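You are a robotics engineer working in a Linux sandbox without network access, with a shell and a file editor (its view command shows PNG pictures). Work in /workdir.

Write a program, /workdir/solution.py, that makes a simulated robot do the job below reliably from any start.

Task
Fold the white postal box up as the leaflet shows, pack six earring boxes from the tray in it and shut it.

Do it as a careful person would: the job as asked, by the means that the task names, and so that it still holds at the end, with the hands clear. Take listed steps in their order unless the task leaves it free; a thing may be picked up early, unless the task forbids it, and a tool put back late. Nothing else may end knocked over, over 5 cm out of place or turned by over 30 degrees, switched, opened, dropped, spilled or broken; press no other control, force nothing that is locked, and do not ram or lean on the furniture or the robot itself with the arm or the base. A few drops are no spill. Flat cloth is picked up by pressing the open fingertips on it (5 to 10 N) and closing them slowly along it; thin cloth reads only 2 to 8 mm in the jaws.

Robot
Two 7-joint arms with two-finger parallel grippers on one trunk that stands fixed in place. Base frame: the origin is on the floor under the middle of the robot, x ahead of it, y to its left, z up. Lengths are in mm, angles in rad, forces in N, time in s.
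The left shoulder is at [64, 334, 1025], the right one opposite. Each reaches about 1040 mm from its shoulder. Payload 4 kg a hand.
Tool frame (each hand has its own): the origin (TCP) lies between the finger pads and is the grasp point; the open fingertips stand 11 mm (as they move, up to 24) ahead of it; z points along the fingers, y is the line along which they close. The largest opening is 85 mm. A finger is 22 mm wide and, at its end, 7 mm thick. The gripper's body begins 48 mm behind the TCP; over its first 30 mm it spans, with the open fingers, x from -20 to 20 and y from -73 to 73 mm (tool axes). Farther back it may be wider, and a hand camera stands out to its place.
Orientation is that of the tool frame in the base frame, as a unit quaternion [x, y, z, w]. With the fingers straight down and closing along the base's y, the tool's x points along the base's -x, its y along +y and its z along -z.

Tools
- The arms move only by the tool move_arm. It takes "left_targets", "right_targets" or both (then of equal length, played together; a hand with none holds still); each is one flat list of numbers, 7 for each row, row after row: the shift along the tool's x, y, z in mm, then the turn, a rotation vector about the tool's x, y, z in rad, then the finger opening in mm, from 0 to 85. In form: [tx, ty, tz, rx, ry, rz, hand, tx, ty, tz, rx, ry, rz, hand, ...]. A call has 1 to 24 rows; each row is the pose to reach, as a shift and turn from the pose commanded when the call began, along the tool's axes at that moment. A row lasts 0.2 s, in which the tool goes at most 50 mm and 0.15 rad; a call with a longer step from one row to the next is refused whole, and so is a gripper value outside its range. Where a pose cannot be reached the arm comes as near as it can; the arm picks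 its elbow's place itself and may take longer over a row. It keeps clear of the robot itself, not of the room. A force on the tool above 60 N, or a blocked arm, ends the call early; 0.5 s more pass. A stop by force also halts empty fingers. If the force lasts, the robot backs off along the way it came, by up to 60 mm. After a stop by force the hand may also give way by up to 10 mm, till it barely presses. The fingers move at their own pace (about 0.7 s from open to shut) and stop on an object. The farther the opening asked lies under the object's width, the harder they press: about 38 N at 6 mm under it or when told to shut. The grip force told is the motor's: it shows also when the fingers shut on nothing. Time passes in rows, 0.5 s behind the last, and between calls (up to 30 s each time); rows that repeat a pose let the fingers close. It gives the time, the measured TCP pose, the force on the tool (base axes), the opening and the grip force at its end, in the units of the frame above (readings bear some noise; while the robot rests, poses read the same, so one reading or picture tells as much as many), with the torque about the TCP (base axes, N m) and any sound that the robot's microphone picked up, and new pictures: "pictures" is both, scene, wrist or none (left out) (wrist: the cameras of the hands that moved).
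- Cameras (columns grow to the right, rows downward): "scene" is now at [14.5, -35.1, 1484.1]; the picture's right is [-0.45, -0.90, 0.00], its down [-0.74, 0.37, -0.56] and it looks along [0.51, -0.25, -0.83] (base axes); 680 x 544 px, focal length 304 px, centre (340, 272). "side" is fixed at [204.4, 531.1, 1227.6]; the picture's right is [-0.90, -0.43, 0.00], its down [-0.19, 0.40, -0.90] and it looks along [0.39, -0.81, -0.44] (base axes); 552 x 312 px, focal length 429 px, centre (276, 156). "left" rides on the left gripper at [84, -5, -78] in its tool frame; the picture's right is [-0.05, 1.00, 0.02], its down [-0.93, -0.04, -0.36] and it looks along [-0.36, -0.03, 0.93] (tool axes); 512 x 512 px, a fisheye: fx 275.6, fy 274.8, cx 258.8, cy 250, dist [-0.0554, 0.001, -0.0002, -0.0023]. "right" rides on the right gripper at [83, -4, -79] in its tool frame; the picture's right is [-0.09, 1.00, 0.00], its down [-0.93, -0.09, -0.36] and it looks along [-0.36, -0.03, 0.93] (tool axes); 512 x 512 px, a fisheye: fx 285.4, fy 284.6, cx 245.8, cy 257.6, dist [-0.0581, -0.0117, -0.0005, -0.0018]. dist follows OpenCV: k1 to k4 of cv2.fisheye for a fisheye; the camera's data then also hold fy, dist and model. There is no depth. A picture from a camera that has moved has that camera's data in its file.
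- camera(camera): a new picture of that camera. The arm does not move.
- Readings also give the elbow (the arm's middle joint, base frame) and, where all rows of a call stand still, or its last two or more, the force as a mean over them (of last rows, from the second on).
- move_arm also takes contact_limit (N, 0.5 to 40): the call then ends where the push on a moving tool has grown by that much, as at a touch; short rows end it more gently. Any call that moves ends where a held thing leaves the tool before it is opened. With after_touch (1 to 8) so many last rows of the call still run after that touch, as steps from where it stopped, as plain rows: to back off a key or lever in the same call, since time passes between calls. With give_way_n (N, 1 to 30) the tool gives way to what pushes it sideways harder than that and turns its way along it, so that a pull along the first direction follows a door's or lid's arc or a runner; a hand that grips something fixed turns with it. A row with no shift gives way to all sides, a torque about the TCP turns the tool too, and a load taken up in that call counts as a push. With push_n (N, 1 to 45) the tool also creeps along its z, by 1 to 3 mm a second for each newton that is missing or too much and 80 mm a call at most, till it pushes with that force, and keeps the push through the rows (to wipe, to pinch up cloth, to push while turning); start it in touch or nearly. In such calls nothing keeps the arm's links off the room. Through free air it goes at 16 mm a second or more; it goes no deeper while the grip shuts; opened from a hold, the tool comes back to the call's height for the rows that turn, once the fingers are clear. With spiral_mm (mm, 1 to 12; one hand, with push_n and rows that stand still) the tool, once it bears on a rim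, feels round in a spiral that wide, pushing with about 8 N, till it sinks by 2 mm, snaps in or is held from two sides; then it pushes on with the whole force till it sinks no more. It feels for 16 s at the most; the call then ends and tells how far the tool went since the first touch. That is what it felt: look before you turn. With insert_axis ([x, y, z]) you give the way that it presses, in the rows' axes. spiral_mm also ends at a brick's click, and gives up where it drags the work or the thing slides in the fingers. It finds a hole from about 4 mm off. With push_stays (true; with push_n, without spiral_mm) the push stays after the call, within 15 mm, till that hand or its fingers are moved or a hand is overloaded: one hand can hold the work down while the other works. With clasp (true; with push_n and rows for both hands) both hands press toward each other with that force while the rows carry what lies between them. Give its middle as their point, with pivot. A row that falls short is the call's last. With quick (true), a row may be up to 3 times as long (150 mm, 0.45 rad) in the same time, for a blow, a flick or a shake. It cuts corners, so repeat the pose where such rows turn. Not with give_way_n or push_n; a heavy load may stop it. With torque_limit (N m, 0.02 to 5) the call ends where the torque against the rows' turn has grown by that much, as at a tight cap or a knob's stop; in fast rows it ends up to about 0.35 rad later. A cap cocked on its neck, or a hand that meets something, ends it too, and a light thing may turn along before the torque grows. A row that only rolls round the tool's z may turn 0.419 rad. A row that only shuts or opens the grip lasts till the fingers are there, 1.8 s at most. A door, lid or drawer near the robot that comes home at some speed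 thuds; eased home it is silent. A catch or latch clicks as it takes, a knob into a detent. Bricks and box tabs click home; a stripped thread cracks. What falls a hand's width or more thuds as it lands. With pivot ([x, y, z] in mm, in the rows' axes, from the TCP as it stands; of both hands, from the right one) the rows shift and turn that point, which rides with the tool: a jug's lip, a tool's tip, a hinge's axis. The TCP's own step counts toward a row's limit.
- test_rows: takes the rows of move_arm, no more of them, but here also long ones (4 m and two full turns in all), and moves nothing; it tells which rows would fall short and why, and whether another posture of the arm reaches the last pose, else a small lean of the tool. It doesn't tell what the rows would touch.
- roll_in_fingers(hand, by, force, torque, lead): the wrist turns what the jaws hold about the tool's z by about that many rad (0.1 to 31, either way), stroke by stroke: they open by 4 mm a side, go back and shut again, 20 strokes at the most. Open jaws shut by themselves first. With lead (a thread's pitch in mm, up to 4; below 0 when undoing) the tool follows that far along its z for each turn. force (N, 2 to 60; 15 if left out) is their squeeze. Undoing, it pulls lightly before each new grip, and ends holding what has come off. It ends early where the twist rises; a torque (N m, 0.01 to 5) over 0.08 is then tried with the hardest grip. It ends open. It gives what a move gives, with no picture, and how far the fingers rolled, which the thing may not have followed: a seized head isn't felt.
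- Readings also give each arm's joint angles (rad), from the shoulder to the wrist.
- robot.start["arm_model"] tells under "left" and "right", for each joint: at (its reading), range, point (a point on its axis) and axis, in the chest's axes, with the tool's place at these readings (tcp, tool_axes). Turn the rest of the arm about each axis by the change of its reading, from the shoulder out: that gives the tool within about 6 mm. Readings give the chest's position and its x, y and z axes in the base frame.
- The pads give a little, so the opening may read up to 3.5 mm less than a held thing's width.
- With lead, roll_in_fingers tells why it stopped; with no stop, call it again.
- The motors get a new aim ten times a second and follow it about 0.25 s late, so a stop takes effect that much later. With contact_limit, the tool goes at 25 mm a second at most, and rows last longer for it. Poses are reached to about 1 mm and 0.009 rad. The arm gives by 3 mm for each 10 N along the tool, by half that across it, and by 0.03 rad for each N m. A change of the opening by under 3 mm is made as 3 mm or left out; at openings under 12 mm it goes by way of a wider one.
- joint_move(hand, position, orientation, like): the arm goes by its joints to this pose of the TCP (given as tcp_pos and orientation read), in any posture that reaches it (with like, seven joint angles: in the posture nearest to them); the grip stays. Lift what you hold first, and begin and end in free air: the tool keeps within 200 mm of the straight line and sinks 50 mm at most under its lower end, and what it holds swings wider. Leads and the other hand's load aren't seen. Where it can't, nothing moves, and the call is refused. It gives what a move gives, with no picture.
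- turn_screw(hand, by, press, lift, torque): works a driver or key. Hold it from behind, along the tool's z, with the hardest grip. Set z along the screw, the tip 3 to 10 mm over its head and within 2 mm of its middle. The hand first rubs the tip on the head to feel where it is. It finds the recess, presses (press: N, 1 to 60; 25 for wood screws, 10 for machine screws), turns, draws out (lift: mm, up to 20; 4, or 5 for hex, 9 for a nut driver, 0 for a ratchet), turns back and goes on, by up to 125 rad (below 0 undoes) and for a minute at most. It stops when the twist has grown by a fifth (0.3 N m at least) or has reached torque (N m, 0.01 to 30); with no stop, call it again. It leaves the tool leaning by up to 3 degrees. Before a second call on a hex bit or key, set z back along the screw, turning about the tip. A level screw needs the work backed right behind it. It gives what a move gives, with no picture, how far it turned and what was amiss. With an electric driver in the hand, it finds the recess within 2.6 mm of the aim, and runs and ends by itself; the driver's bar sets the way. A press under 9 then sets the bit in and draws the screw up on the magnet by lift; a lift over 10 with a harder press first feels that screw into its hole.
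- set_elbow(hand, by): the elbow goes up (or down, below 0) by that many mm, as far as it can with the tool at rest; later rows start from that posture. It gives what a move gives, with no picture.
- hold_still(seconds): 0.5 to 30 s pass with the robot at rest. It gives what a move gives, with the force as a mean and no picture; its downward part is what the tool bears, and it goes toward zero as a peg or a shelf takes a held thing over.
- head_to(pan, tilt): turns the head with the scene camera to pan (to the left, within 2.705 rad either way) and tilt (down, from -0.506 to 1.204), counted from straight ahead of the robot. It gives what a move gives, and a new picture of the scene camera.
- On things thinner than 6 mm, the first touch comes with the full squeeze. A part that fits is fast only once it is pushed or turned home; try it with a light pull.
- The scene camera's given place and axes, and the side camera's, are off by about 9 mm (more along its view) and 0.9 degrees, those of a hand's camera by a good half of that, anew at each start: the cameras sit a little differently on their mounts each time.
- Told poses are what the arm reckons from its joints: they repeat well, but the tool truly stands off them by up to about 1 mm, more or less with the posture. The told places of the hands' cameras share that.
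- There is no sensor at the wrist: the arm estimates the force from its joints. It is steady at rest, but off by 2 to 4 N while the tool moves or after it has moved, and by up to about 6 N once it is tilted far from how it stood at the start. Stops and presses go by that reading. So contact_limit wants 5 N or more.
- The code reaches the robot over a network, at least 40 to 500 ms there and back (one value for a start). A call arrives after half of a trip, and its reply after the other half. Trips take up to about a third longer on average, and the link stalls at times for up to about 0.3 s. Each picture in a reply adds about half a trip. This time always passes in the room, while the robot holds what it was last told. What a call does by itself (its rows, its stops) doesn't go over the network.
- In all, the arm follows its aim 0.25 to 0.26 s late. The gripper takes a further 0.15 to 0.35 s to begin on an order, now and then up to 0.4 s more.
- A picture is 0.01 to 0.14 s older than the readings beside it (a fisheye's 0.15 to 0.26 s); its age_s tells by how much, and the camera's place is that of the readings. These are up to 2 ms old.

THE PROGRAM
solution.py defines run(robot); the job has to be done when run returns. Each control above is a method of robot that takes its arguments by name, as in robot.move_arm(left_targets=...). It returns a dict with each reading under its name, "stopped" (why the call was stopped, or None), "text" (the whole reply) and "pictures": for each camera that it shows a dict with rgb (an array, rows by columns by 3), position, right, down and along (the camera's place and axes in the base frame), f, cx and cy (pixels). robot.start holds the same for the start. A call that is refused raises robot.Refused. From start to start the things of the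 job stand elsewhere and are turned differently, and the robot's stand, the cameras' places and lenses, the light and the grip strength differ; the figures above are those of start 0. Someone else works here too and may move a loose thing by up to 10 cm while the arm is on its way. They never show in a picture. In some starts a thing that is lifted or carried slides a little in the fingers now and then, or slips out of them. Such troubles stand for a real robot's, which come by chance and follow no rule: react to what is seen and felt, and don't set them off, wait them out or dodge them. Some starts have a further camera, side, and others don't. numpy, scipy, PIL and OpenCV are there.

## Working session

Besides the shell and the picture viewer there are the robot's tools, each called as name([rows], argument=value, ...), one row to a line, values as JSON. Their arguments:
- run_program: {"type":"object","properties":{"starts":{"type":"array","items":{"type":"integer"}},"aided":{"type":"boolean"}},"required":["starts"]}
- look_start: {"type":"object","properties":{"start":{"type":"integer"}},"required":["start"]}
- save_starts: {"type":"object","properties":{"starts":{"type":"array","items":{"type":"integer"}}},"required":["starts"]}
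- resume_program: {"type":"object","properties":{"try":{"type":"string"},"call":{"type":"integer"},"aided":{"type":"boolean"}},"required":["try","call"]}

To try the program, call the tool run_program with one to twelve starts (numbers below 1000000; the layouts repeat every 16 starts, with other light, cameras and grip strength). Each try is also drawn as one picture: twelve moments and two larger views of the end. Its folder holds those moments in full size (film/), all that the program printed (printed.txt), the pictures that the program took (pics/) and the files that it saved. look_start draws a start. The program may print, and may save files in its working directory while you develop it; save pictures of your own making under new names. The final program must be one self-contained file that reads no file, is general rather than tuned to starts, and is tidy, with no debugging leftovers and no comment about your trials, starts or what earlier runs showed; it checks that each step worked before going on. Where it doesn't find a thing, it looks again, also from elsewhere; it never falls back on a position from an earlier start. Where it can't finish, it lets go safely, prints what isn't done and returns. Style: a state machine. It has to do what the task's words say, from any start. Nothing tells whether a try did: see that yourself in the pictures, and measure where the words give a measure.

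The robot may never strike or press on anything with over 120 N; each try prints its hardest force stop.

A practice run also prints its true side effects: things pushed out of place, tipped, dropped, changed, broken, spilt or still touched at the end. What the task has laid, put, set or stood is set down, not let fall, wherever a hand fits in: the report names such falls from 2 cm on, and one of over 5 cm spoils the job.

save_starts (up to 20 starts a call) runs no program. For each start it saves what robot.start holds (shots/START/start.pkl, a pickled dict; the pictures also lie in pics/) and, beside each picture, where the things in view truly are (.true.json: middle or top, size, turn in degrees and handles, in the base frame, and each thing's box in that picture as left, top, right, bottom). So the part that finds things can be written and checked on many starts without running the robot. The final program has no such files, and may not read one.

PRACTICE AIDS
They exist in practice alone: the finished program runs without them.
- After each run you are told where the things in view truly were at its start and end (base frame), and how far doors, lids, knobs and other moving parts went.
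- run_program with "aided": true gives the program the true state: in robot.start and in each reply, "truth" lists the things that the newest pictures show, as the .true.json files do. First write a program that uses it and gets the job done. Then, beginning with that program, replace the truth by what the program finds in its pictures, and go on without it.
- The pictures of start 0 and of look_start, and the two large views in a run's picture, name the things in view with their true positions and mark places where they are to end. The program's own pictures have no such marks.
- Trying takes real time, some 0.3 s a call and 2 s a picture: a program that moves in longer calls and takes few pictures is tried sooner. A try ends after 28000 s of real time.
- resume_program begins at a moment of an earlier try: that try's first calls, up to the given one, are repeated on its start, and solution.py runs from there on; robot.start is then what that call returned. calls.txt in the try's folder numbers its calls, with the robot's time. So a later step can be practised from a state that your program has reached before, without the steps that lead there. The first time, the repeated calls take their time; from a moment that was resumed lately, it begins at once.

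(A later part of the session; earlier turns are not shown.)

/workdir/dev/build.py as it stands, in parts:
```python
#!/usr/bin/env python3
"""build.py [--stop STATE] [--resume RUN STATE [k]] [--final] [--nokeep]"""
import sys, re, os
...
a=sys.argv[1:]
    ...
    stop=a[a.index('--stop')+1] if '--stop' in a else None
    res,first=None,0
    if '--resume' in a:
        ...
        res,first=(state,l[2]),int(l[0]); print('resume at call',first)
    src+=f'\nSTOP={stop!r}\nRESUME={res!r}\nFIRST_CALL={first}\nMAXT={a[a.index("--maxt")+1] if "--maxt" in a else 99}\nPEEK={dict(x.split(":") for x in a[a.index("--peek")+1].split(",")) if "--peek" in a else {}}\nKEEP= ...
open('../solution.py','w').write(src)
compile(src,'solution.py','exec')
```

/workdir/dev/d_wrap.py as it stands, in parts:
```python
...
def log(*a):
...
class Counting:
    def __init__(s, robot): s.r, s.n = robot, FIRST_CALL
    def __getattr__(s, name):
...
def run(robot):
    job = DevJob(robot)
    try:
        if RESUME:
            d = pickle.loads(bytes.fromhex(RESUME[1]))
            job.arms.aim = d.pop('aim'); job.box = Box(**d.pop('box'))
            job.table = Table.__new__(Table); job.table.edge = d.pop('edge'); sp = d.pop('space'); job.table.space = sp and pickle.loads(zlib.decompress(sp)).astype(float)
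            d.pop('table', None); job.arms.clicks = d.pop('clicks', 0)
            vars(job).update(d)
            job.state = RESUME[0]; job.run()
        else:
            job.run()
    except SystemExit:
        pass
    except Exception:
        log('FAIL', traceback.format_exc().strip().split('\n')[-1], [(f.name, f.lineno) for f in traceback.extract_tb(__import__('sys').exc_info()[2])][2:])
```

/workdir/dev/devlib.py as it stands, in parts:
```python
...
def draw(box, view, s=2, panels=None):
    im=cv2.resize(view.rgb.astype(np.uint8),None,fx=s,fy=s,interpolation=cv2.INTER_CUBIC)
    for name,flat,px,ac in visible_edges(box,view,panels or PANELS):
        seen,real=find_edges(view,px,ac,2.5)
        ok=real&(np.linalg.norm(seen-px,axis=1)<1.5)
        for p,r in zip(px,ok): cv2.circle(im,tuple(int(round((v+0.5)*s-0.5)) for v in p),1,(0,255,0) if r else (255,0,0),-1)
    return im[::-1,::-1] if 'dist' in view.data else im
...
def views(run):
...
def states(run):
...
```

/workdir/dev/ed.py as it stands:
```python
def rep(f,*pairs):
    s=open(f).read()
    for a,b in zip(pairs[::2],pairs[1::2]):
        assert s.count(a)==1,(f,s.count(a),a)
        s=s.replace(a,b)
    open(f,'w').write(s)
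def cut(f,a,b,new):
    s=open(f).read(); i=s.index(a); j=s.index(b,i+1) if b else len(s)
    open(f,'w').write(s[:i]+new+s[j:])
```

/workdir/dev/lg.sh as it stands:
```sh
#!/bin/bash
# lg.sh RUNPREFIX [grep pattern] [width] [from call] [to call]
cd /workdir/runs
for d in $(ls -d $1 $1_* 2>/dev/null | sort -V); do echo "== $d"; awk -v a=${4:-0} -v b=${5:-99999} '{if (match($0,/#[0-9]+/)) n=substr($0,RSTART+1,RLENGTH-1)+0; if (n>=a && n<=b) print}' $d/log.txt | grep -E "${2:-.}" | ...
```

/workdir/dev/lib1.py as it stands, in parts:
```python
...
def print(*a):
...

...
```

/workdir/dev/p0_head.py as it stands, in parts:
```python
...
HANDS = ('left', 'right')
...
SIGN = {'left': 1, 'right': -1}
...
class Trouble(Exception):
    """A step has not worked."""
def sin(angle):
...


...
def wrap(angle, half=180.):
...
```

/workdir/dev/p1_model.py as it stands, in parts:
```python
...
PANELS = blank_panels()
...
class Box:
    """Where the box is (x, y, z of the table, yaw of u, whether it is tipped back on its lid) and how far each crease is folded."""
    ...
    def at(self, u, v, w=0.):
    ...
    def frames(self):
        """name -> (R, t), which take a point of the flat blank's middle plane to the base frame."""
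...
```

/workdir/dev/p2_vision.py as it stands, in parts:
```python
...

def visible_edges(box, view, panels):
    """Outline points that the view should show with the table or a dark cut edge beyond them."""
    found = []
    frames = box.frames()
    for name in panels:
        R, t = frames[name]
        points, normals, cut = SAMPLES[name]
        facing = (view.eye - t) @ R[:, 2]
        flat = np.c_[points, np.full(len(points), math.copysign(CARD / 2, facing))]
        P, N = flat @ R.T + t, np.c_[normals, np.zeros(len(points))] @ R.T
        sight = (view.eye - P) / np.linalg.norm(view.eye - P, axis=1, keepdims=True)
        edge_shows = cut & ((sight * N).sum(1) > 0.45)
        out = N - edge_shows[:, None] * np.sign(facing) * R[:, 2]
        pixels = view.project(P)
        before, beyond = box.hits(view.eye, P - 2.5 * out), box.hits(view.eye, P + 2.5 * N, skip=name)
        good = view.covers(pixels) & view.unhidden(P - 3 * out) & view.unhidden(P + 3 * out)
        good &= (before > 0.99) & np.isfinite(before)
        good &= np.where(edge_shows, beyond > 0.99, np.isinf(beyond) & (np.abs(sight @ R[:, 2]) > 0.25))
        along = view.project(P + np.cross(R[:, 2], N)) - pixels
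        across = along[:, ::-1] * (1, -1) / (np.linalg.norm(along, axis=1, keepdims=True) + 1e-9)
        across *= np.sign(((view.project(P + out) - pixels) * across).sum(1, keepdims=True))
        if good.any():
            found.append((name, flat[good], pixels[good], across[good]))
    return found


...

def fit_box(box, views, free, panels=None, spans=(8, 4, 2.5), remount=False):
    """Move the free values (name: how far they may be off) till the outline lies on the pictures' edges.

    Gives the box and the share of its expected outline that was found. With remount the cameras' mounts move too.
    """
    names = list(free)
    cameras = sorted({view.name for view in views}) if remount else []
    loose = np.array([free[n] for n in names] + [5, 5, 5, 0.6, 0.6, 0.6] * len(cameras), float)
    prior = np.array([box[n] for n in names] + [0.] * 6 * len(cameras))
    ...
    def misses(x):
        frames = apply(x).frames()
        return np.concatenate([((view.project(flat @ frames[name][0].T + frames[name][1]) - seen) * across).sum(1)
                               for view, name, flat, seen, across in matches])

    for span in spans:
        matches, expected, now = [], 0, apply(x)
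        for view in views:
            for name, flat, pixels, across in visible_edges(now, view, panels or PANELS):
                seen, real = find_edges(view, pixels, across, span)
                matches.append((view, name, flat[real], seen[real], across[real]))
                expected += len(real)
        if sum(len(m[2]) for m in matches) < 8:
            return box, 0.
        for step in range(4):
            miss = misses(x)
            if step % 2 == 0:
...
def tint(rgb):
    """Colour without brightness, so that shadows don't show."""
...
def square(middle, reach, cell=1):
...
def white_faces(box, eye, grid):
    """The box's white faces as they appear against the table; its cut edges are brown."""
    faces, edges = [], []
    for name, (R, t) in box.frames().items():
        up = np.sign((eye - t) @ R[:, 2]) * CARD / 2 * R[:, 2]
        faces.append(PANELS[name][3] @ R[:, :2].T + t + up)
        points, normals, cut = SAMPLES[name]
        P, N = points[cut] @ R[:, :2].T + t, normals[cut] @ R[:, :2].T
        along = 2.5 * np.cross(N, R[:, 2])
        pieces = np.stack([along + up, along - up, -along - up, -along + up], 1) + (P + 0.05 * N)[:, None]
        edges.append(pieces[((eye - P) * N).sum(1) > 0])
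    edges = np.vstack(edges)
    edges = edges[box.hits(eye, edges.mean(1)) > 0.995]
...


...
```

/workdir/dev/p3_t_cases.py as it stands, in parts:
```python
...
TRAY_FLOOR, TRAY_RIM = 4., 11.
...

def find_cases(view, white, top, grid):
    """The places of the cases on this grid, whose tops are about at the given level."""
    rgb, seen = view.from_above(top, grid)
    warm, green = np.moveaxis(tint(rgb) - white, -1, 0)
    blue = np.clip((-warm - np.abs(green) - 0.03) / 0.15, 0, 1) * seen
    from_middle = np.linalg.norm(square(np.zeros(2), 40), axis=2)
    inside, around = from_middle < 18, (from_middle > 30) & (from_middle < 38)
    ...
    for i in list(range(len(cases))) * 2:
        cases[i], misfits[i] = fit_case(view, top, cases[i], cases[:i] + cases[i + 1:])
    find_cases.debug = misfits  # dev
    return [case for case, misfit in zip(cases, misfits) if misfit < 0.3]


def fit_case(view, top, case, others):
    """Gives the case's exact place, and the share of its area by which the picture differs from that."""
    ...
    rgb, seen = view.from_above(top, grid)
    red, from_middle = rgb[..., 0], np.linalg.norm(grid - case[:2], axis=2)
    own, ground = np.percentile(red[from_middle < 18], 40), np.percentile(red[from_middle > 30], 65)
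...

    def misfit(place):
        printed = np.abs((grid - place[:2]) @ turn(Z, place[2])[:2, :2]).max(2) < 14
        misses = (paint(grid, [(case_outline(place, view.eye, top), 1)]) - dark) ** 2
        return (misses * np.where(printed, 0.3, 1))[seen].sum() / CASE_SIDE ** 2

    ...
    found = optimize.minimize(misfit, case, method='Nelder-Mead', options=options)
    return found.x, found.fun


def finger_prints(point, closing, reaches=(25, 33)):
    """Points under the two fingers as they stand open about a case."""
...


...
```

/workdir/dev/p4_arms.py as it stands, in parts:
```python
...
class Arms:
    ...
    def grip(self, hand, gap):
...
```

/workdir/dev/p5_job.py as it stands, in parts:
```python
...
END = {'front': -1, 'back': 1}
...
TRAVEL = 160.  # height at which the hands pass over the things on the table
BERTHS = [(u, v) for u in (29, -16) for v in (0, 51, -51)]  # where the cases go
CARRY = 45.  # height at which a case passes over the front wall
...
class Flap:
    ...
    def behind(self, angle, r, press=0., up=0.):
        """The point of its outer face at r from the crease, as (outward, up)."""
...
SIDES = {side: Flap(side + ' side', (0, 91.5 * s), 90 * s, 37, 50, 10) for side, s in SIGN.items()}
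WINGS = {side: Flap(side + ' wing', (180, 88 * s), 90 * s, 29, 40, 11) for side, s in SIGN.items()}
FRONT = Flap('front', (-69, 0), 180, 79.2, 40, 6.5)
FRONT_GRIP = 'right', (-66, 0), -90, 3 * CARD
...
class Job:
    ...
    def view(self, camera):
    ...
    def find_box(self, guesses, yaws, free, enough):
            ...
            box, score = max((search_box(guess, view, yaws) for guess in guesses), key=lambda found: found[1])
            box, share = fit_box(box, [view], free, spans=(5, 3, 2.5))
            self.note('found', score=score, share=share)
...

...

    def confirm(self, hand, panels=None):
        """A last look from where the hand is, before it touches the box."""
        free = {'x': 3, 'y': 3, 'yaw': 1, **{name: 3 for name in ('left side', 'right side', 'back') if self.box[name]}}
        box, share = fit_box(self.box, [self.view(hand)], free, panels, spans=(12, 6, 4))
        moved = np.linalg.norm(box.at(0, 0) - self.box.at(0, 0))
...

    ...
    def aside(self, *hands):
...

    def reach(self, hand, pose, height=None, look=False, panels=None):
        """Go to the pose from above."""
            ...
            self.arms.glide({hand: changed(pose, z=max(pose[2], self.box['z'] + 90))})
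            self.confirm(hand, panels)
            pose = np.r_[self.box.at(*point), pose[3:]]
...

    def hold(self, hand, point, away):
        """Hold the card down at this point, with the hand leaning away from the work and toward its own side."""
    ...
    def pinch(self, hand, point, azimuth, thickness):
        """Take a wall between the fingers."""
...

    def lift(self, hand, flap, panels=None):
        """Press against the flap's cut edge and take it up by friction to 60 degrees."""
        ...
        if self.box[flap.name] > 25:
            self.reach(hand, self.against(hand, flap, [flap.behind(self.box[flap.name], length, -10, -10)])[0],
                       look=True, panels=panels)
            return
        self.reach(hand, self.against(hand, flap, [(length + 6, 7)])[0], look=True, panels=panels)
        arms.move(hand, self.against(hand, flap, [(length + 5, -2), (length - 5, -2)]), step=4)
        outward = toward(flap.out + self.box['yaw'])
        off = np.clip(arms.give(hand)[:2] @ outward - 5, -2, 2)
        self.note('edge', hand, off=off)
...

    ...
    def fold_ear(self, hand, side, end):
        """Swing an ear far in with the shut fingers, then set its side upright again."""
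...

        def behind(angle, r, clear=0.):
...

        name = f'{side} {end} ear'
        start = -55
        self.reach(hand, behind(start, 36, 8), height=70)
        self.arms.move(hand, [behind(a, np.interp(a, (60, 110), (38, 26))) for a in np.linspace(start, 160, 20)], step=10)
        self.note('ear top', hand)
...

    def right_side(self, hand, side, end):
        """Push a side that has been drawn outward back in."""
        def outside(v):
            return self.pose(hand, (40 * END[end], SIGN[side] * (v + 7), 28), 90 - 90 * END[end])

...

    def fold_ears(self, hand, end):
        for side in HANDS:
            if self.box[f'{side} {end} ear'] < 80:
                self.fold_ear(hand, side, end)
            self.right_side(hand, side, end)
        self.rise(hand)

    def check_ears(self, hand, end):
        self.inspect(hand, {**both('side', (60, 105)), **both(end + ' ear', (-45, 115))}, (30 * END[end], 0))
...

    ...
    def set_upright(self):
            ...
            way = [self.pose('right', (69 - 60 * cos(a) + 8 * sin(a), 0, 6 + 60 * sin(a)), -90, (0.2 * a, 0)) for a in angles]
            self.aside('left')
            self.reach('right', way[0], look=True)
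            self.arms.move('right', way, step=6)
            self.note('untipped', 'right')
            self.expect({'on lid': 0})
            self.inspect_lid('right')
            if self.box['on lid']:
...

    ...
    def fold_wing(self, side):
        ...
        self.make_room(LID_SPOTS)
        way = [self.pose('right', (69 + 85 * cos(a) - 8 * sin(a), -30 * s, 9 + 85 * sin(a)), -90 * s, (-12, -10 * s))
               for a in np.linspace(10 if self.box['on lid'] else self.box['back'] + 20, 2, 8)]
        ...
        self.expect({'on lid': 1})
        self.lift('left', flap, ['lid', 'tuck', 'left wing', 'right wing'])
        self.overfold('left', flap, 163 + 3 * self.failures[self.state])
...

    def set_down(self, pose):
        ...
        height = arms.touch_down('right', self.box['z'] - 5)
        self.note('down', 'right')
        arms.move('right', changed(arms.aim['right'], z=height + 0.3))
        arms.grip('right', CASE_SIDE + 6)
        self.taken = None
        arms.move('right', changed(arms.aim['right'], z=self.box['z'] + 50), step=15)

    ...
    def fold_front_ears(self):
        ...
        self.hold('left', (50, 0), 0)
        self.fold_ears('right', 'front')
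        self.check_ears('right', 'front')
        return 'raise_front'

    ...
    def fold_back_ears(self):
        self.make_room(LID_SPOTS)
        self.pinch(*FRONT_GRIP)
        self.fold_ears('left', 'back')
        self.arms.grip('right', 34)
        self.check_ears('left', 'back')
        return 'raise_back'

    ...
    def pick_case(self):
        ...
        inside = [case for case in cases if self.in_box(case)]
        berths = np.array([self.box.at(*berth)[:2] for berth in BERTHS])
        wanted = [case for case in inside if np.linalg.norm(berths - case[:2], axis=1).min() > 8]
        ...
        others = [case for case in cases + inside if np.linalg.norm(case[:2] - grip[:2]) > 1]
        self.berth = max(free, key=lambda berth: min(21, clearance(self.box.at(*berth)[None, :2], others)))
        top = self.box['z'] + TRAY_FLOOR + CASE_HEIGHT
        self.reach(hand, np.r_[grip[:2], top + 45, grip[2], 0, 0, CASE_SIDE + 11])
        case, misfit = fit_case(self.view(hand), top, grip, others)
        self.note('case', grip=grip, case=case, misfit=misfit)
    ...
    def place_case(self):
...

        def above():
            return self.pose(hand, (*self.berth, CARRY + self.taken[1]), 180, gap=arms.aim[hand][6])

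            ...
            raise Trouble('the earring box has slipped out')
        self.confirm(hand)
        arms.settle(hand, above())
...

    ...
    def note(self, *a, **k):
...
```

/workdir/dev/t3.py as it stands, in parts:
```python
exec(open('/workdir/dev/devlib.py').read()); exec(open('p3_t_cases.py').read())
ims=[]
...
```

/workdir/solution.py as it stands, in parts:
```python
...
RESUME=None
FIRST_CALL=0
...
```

```bash
cd /workdir/dev && python - <<'EOF'
from ed import *
f='p5_job.py'
rep(f,"90 * s, 29, 40, 11)","90 * s, 26.5, 40, 11)","outward - 5, -2, 2)","outward - 5, -4, 4)",
"def lift(self, hand, flap, panels=None):","def lift(self, hand, flap):",
"""length, -10, -10)])[0],
                       look=True, panels=panels)""","length, -10, -10)])[0])",
"[(length + 6, 7)])[0], look=True, panels=panels)","[(length + 6, 7)])[0])",
"self.lift('left', flap, ['lid', 'tuck', 'left wing', 'right wing'])","self.lift('left', flap)",
"def confirm(self, hand, panels=None):","def confirm(self, hand):","free, panels, spans=(12","free, spans=(12",
"look=False, panels=None):","look=False):","self.confirm(hand, panels)","self.confirm(hand)",
"-30 * s, 9 + 85 * sin(a)), -90 * s, (-12, -10 * s))","-35 * s, 12 + 85 * sin(a)), 0, (-28, 0))",
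"BERTHS = [(u, v) for u in (29, -16) for v in (0, 51, -51)]  # where the cases go","BERTHS = [(29, 50, 180), (29, -50, 180), (-16, 50, 180), (-16, -50, 180), (-23, 0, -90), (32, 0, -90)]  # u, v, azimuth",
"self.box.at(*berth)[:2] for","self.box.at(*berth[:2])[:2] for","self.box.at(*berth)[None, :2]","self.box.at(*berth[:2])[None, :2]",
"(*self.berth, CARRY + self.taken[1]), 180, gap","(*self.berth[:2], CARRY + self.taken[1]), self.berth[2], gap",
"""        self.pinch(*FRONT_GRIP)
        self.fold_ears('left', 'back')
        self.arms.grip('right', 34)
        self.check_ears('left', 'back')
""","""        self.aside('left')
        self.hold('right', (-25, 0), 180)
        for side in HANDS:
            self.fold_ear('left', side, 'back')
        self.check_ears('left', 'back')
""",
"        self.fold_ears('right', 'front')\n","""        for side in HANDS:
            self.fold_ear('right', side, 'front')
            self.right_side('right', side)
""",
"def right_side(self, hand, side, end):","def right_side(self, hand, side):",
"(40 * END[end], SIGN[side] * (v + 7), 28), 90 - 90 * END[end])","(-40, SIGN[side] * (v + 7), 28), 180)",
"""        start = -55
        self.reach(hand, behind(start, 36, 8), height=70)""","""        if self.box[name] >= 80:
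            return
        self.reach(hand, behind(-55, 36, 8), height=70)""","np.linspace(start, 160, 20)","np.linspace(-55, 157, 20)",
"""        self.note('down', 'right')
""","""        self.note('down', 'right')
        if height > self.box['z'] + TRAY_FLOOR + self.taken[1] + 11 and pose is not self.taken[0]:
            raise Trouble('something lies where the earring box should go')
""")
cut(f,"    def fold_ears","    def check_ears","")
rep('p2_vision.py',"def visible_edges(box, view, panels):","def visible_edges(box, view):","""    frames = box.frames()
    for name in panels:
        R, t = frames[name]
""","""    for name, (R, t) in box.frames().items():
""","free, panels=None, spans","free, spans","visible_edges(now, view, panels or PANELS)","visible_edges(now, view)")
rep('devlib.py',"visible_edges(box,view,panels or PANELS)","visible_edges(box,view)")
f='p3_t_cases.py'
rep(f,"fit_case(view, top, cases[i]","fit_case(view, white, top, cases[i]","def fit_case(view, top,","def fit_case(view, white, top,","reaches=(25, 33)","reaches=(25, 32, 39)")
cut(f,"    red, from_middle =","    seen &=","""    blue, from_middle = blueness(rgb, white), np.linalg.norm(grid - case[:2], axis=2)
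    blue = np.clip(1.3 * blue / max(0.1, np.percentile(blue[from_middle < 18], 65)) - 0.15, 0, 1)
""")
rep(f,"1)]) - dark)","1)]) - blue)","""    warm, green = np.moveaxis(tint(rgb) - white, -1, 0)
    blue = np.clip((-warm - np.abs(green) - 0.03) / 0.15, 0, 1) * seen
""","""    blue = np.clip((blueness(rgb, white) - 0.03) / 0.15, 0, 1) * seen
""","def find_cases","""def blueness(rgb, white):
    warm, green = np.moveaxis(tint(rgb) - white, -1, 0)
    return -warm - np.abs(green)


def find_cases""","np.where(printed, 0.3, 1)","np.where(printed, 0.2, 1)")
rep('p5_job.py',"fit_case(self.view(hand), top,","fit_case(self.view(hand), self.whites[hand], top,")
EOF
cat > t5.py <<'EOF'
import sys
exec(open('/workdir/dev/devlib.py').read())
for run in sys.argv[1:]:
  V=views(run); S=states(run)[-1][2]
  for d in V:
    if d['state']=='pick_case':
        box=Box(**d['box']); v=d['view']
        E=np.array([[*t['centre'][:2],t['yaw']] for t in d['truth'] if t['name']=='earring box'])
        C=find_cases(v,S['whites'][v.name],box['z']+20,square(box.at(-100,0),300)); err=[]
        for c in C:
            e=E[np.linalg.norm(E[:,:2]-c[:2],axis=1).argmin()]; err.append([np.linalg.norm(c[:2]-e[:2]),abs(wrap(c[2]-e[2],45))])
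        print(d['n'],v.name[0],round(v.eye[2]-box['z']),len(E),len(C),np.max(err,0).round(1) if C else '',find_cases.debug)
EOF
python t5.py 046_start14; python t3.py | cut -d'|' -f2
```

```text
376 r 288 6 7 [259.9  28.1] [0.07 0.2  0.2  0.01 0.14 0.12 0.11]
380 s 730 6 6 [ 3.8 13.4] [0.2  0.24 0.22 0.2  0.24 0.2 ]
383 r 290 6 6 [1.4 1.8] [0.07 0.09 0.06 0.04 0.05 0.08]
387 r 169 6 6 [4.2 4.5] [0.13 0.1  0.1  0.1  0.04 0.12]
408 r 288 6 7 [261.1  26.8] [0.07 0.17 0.19 0.01 0.14 0.05 0.13]
411 r 291 6 6 [1.1 2.5] [0.1  0.09 0.06 0.04 0.09 0.05]
416 r 169 6 4 [1.5 1.7] [0.22 0.1  0.13 0.05]
437 r 289 6 8 [261.3  27.8] [0.07 0.18 0.19 0.03 0.14 0.04 0.05 0.04]
440 r 289 6 6 [1.9 3.1] [0.1  0.08 0.1  0.1  0.04 0.05]
444 r 168 6 3 [2.3 3.8] [0.14 0.1  0.09]
466 r 289 6 6 [331.5   8. ] [0.07 0.16 0.14 0.01 0.05 0.07]
469 r 290 6 6 [18.9  4.1] [0.12 0.08 0.1  0.04 0.06 0.01]
474 r 168 6 2 [5.9 1.2] [0.09 0.07]
482 r 290 6 6 [362.6   7. ] [0.07 0.15 0.01 0.12 0.05 0.07]
485 r 290 6 6 [19.9  3.9] [0.13 0.05 0.09 0.06 0.07 0.01]
490 r 169 6 3 [2.3 0.6] [0.1  0.04 0.1 ]
512 r 290 6 5 [403.1  12.4] [0.06 0.14 0.01 0.04 0.22]
515 r 290 6 5 [37.8  3. ] [0.11 0.05 0.07 0.12 0.07]
520 r 168 6 1 [1.1 1.1] [0.09]
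 s 5 [ 6.  20.6] [0.28 0.29 0.34] 2.0s
 s 6 [ 7. 20.] [0.26 0.26 0.28] 2.1s
 s 6 [ 2.2 11.8] [0.18 0.19 0.39] 2.1s
 s 6 [ 4.1 11.5] [0.21 0.23 0.27] 2.1s
 s 6 [ 6.5 16.8] [0.26 0.28 0.3 ] 2.0s
 s 6 [ 4.5 20.4] [0.21 0.23 0.29] 2.1s
 s 2 [ 5.3 16.1] [0.31 0.32 0.32] 2.1s
 s 6 [3.2 8.8] [0.19 0.43 0.93] 2.3s
 s 4 [13.1 37.5] [0.34 0.34 0.39] 2.1s
 s 6 [3.3 9.7] [0.2  0.21 0.23] 2.1s
 s 6 [4.4 5.2] [0.21 0.42 0.52] 2.3s
 s 6 [ 5.7 41.6] [0.26 0.27 0.27] 1.9s
 s 6 [ 3.5 13.3] [0.26 0.75 1.09] 2.1s
 s 6 [1.4 5.8] [0.19 0.21 0.41] 2.1s
 s 6 [ 5.8 12.4] [0.22 0.22 0.24] 2.0s
 s 7 [369.9  34.4] [0.23 0.24 0.24] 2.1s
```

```bash
cd /workdir/dev && python - <<'EOF'
from ed import *
f='p3_t_cases.py'
rep(f,"if misfit < 0.3]","if misfit < 0.4]","    return found.x, found.fun","    return found.x, found.fun + 0.6 * (1 - seen[from_middle < 20].mean())")
cut('build.py',"    res,first=None,0","    src+=f","""    res={}
    for i in [i for i,x in enumerate(a) if x=='--resume']:
        run,state=a[i+1],a[i+2]
        k=int(a[i+3]) if len(a)>i+3 and a[i+3].isdigit() else 0
        l=[l.split() for l in open(f'../runs/{run}/states.txt') if l.split()[1]==state][k]
        t=[int(re.search(r't=(\\d+)',x)[1]) for x in open(f'../runs/{run}/log.txt') if x.startswith(f'#{l[0]} t=')][0]
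        res[t]=(state,l[2],int(l[0])); print(run,'resume at call',l[0])
""")
rep('build.py',"FIRST_CALL={first}\\n","")
rep('d_wrap.py',"robot, FIRST_CALL","robot, 0","            d = pickle.loads(bytes.fromhex(RESUME[1]))","            rec = RESUME[min(RESUME, key=lambda t: abs(t - robot.start['time']))]; job.robot.n = rec[2]\n            d = pickle.loads(bytes.fromhex(rec[1]))","job.state = RESUME[0]","job.state = rec[0]")
EOF
./build.py --maxt 1 --peek "half:scene,pushed:right,in:right,shut:scene" --resume 046_start14 pick_case --resume 046_start7 fold_back_ears
```

```text
046_start14 resume at call 372
046_start7 resume at call 205
```

resume_program(try="046_start14", call=372, aided=true)

```text
start 14: the program ran to its end; ended at 1115 s after 239 calls; force stops 0; side effects: none; picture: runs/047_start14/film.png
truly, at the start (base frame, mm): white postal box middle [431.0, 70.0, 749.0], turned -57.0 degrees; earring box middle [553.0, -133.0, 759.0], turned -147.0 degrees; white postal box inside top [432.0, 71.0, 750.0], turned -57.0 degrees; earring box middle [458.0, -270.0, 759.0], turned 30.0 degrees; earring box middle [585.0, -209.0, 759.0], turned 160.0 degrees; earring box middle [518.0, -235.0, 759.0], turned -124.0 degrees; earring box middle [494.0, -180.0, 759.0], turned -149.0 degrees; earring box middle [435.0, -201.0, 759.0], turned 177.0 degrees; white postal box back wall middle [505.0, 117.0, 749.0], turned to -0.0 degrees (shut 90.0, open 0.0); white postal box left side middle [371.0, 162.0, 749.0], turned to 0.0 degrees (shut 90.0, open 0.0); white postal box left back ear middle [445.0, 209.0, 749.0], turned to 0.0 degrees (shut 90.0, open 0.0); white postal box front wall middle [357.0, 22.0, 749.0], turned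 to -0.0 degrees (shut 90.0, open 0.0); white postal box right side middle [490.0, -23.0, 749.0], turned to 0.0 degrees (shut 90.0, open 0.0); white postal box right back ear middle [563.0, 24.0, 749.0], turned to 0.0 degrees (shut 90.0, open 0.0); white postal box lid middle [574.0, 162.0, 749.0], turned to -0.0 degrees (shut 90.0, open 0.0); white postal box wall top middle [339.0, 11.0, 749.0], turned to -0.0 degrees (shut 90.0, open 0.0)
truly, at the end (base frame, mm): white postal box middle [441.0, -21.0, 749.0], turned -1.0 degrees; earring box middle [391.0, 7.0, 758.0], turned -1.0 degrees; white postal box inside top [441.0, -20.0, 750.0], turned -1.0 degrees; earring box middle [489.0, 4.0, 758.0], turned 179.0 degrees; earring box middle [389.0, -39.0, 758.0], turned 179.0 degrees; earring box middle [489.0, -41.0, 758.0], turned 179.0 degrees; earring box middle [440.0, -48.0, 758.0], turned 180.0 degrees; earring box middle [442.0, 9.0, 758.0], turned -91.0 degrees; white postal box lid middle [441.0, -14.0, 785.0], turned to 94.4 degrees (shut 90.0, open 0.0); white postal box wall top middle [440.0, -88.0, 786.0], turned to 85.9 degrees (shut 90.0, open 0.0); white postal box lid flap middle [440.0, -79.0, 770.0], turned to 84.6 degrees (shut 90.0, open 0.0); white postal box left lid wing middle [356.0, -15.0, 772.0], turned to 97.1 degrees (shut 90.0, open 0.0); white postal box inner wall middle [440.0, -84.0, 768.0], turned to 93.0 degrees (shut 90.0, open 0.0); white postal box front wall middle [440.0, -91.0, 767.0], turned to 89.2 degrees (shut 90.0, open 0.0); white postal box left side middle [350.0, -20.0, 767.0], turned to 92.0 degrees (shut 90.0, open 0.0); white postal box left front ear middle [372.0, -86.0, 766.0], turned to 89.5 degrees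 (shut 90.0, open 0.0)
truly, parts that move: white postal box back wall turns from 90 (shut) to 0 (open) degrees: -0 at the start, -0.2 to 91.3 on the way, 86.1 at the end; white postal box left side turns from 90 (shut) to 0 (open) degrees: 0 at the start, 0 to 157.6 on the way, 92 at the end; white postal box left back ear turns from 90 (shut) to 0 (open) degrees: 0 at the start, -69.6 to 172 on the way, 102.4 at the end; white postal box front wall turns from 90 (shut) to 0 (open) degrees: -0 at the start, -0 to 91.4 on the way, 89.2 at the end; white postal box right side turns from 90 (shut) to 0 (open) degrees: 0 at the start, 0 to 148 on the way, 90.5 at the end; white postal box right back ear turns from 90 (shut) to 0 (open) degrees: 0 at the start, -35.3 to 164.5 on the way, 97.6 at the end; white postal box lid turns from 90 (shut) to 0 (open) degrees: -0 at the start, -0 to 94.4 on the way, 94.4 at the end; white postal box wall top turns from 90 (shut) to 0 (open) degrees: -0 at the start, -0 to 98 on the way, 85.9 at the end
pick_case: the earring box has moved
shut_lid: the back stands at 83 degrees
```

```bash
cd /workdir/dev && ./lg.sh 047 'TROUB|FAIL|note|   at' 200; ./lg.sh 047 . 230 | tail -n 28 | grep -vE 'peek ERR [^|]*$'
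```

```text
== 047_start14
#443 TROUBLE text=the earring box has moved ERR -0.6,-1.2,-0.6
 at [('pick_case', 1365)]
#611 TROUBLE text=the back stands at 83 degrees ERR 1,-1.8,0
 at [('shut_lid', 1459), ('require', 897)]
#540 count inside=[[28, -49, 1], [30, 50, -2], [-16, 51, -0], [-23, 0, 0], [-17, -50, 1]] ERR -0.7,-1.8,-0.6
#547 case grip=[553.8 -132.9 -56.6] case=[552.4 -132.4 33 ] misfit=0.08 ERR -0.7,-1.8,-0.6
#550 ground | r [-106.1 -114.4 4.9] e=[0.2 0.1 2.8] f=[0.5 -0.4 4.2] g=50.4
#552 gripped force=16.4 | r [-106.6 -114.3 6 ] e=[0.1 -0.4 -0.5] f=[2.4 0.7 -2.5] g=38.9
#552 STATE name=place_case ERR -0.7,-1.8,-0.6
#554 carried force=16.3 | r [30.2 0 46.9] e=[-0.1 -1.8 -0.6] f=[0.9 1.2 -1.2] g=38.9
#556 confirm share=0.61 moved=0.44 ERR -0.7,-1.8,-0.6
#561 down | r [32.1 -0 4.9] e=[0 0.2 2.9] f=[-2.1 -0.7 7.1] g=38.9
#564 STATE name=pick_case ERR -1.2,-1.8,-0.3
#568 inspect shares=[0.56, 0.05] angles={} ERR -1.2,-1.8,-0.3
#568 count inside=[[-25, 0, 1], [33, -1, 0], [30, 50, 0], [-16, 51, 0], [-17, -50, 1], [28, -48, 0]] ERR -0.4,-1.6,-0.5
#568 STATE name=shut_lid ERR -0.4,-1.6,-0.5
#572 room now=6.6 best=2.9 goal=[445 -20 90] ERR -0.4,-1.6,-0.5
#575 inspect shares=[0.66, 0.54] angles={back=39.6 lid=4.6} ERR -0.4,-1.6,-0.5
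#579 confirm share=0.81 moved=1.37 ERR -0.8,-1,-0.5
#583 side held | r [-21.2 -92.1 29.3] e=[0.6 0.8 0.3] f=[1 2.2 1.4] g=2.9 || {x=440 yaw=89}
#589 half | l [5.7 -0.1 98.2] e=[0.1 -0.5 -0.7] f=[-2 -0.9 1.3] g=50.4 | r [-20.7 -93.2 29.2] e=[1.7 1.3 3.2] f=[0.9 2.6 5.6] g=2.9 || {x=441 y=-21 lid=47.3}
#596 low | l [-10.8 0.2 68 ] e=[-0.2 -0.3 0.1] f=[-0.9 -1.9 3.2] g=50.4 | r [-111.8 0.6 55.6] e=[-0.6 -0.8 0.2] f=[1.2 -0.7 -0.4] g=51.1 || {lid=71.7 back=91.3}
#597 pushed | l [-10.2 0.1 68.4] e=[-0.1 0.3 0.5] f=[-1.5 0.1 4.4] g=50.4 | r [-70.7 0.5 42.6] e=[-0.5 -1.7 -0.4] f=[0.8 -4.1 -2.3] g=50.9 || {tuck=95.6}
#600 in | l [-14.8 -0 55.1] e=[0 0.7 2.2] f=[-1.9 1.7 6.9] g=50.4 | r [-70.7 1.4 41.4] e=[-1.5 -1.7 -1.6] f=[-0.2 -3.4 -3.4] g=50.9 || {lid=82.2}
#604 shut | l [-17.5 0.5 45.6] e=[-0.5 -0.5 0.3] f=[-1.5 -3.5 3.9] g=50.4 | r [-96.9 0.7 50.2] e=[-0.7 -0.9 0.8] f=[0.4 0.5 -1.1] g=51.1 || {lid=94.2 tuck=84.8 back=86.2}
#611 inspect shares=[0.72] angles={back=82.6 lid=95.5} ERR -1.9,-1.2,0.1
#611 TROUBLE text=the back stands at 83 degrees ERR 1,-1.8,0
 at [('shut_lid', 1459), ('require', 897)]
```

```bash
cd /workdir; ls; ls dev; wc -l dev/p*.py dev/d_wrap.py; cat dev/build.py
```

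```text
dev
pics
runs
shots
solution.py
start0
build.py
d_wrap.py
devlib.py
e1.py
e2.py
e3.py
e4.py
e5.py
e6.py
e7.py
ed.py
last.sh
lg.sh
lib0.py
lib1.py
lib2.py
mont.py
p0_head.py
p1_model.py
p2_vision.py
p3_search.py
p3_t_cases.py
p4_arms.py
p5_job.py
sv.py
t1.py
t2.py
t3.py
t4.py
t5.py
t6.py
vis0.py
   51 dev/p0_head.py
  136 dev/p1_model.py
  234 dev/p2_vision.py
   93 dev/p3_search.py
   66 dev/p3_t_cases.py
  183 dev/p4_arms.py
  753 dev/p5_job.py
   80 dev/d_wrap.py
 1596 total
#!/usr/bin/env python3
"""build.py [--stop STATE] [--resume RUN STATE [k]] [--final] [--nokeep]"""
import sys, re, os
os.chdir('/workdir/dev')
a=sys.argv[1:]
src=''.join(open(f).read() for f in sorted(os.listdir('.')) if re.match(r'p\d_.*\.py$',f))
if '--final' in a:
    src=re.sub(r"    def note\(self.*\n        pass\n\n","",src)
    src=re.sub(r"(?m)^ *self\.note\(.*\n","",src)
    src=re.sub(r"(?m)^.*# dev$\n","",src)
else:
    stop=a[a.index('--stop')+1] if '--stop' in a else None
    res={}
    for i in [i for i,x in enumerate(a) if x=='--resume']:
        run,state=a[i+1],a[i+2]
        k=int(a[i+3]) if len(a)>i+3 and a[i+3].isdigit() else 0
        l=[l.split() for l in open(f'../runs/{run}/states.txt') if l.split()[1]==state][k]
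        t=[int(re.search(r't=(\d+)',x)[1]) for x in open(f'../runs/{run}/log.txt') if x.startswith(f'#{l[0]} t=')][0]
        res[t]=(state,l[2],int(l[0])); print(run,'resume at call',l[0])
    src+=f'\nSTOP={stop!r}\nRESUME={res!r}\nMAXT={a[a.index("--maxt")+1] if "--maxt" in a else 99}\nPEEK={dict(x.split(":") for x in a[a.index("--peek")+1].split(",")) if "--peek" in a else {}}\nKEEP={"--nokeep" not in a}\n'+open('d_wrap.py').read()
open('../solution.py','w').write(src)
compile(src,'solution.py','exec')
```

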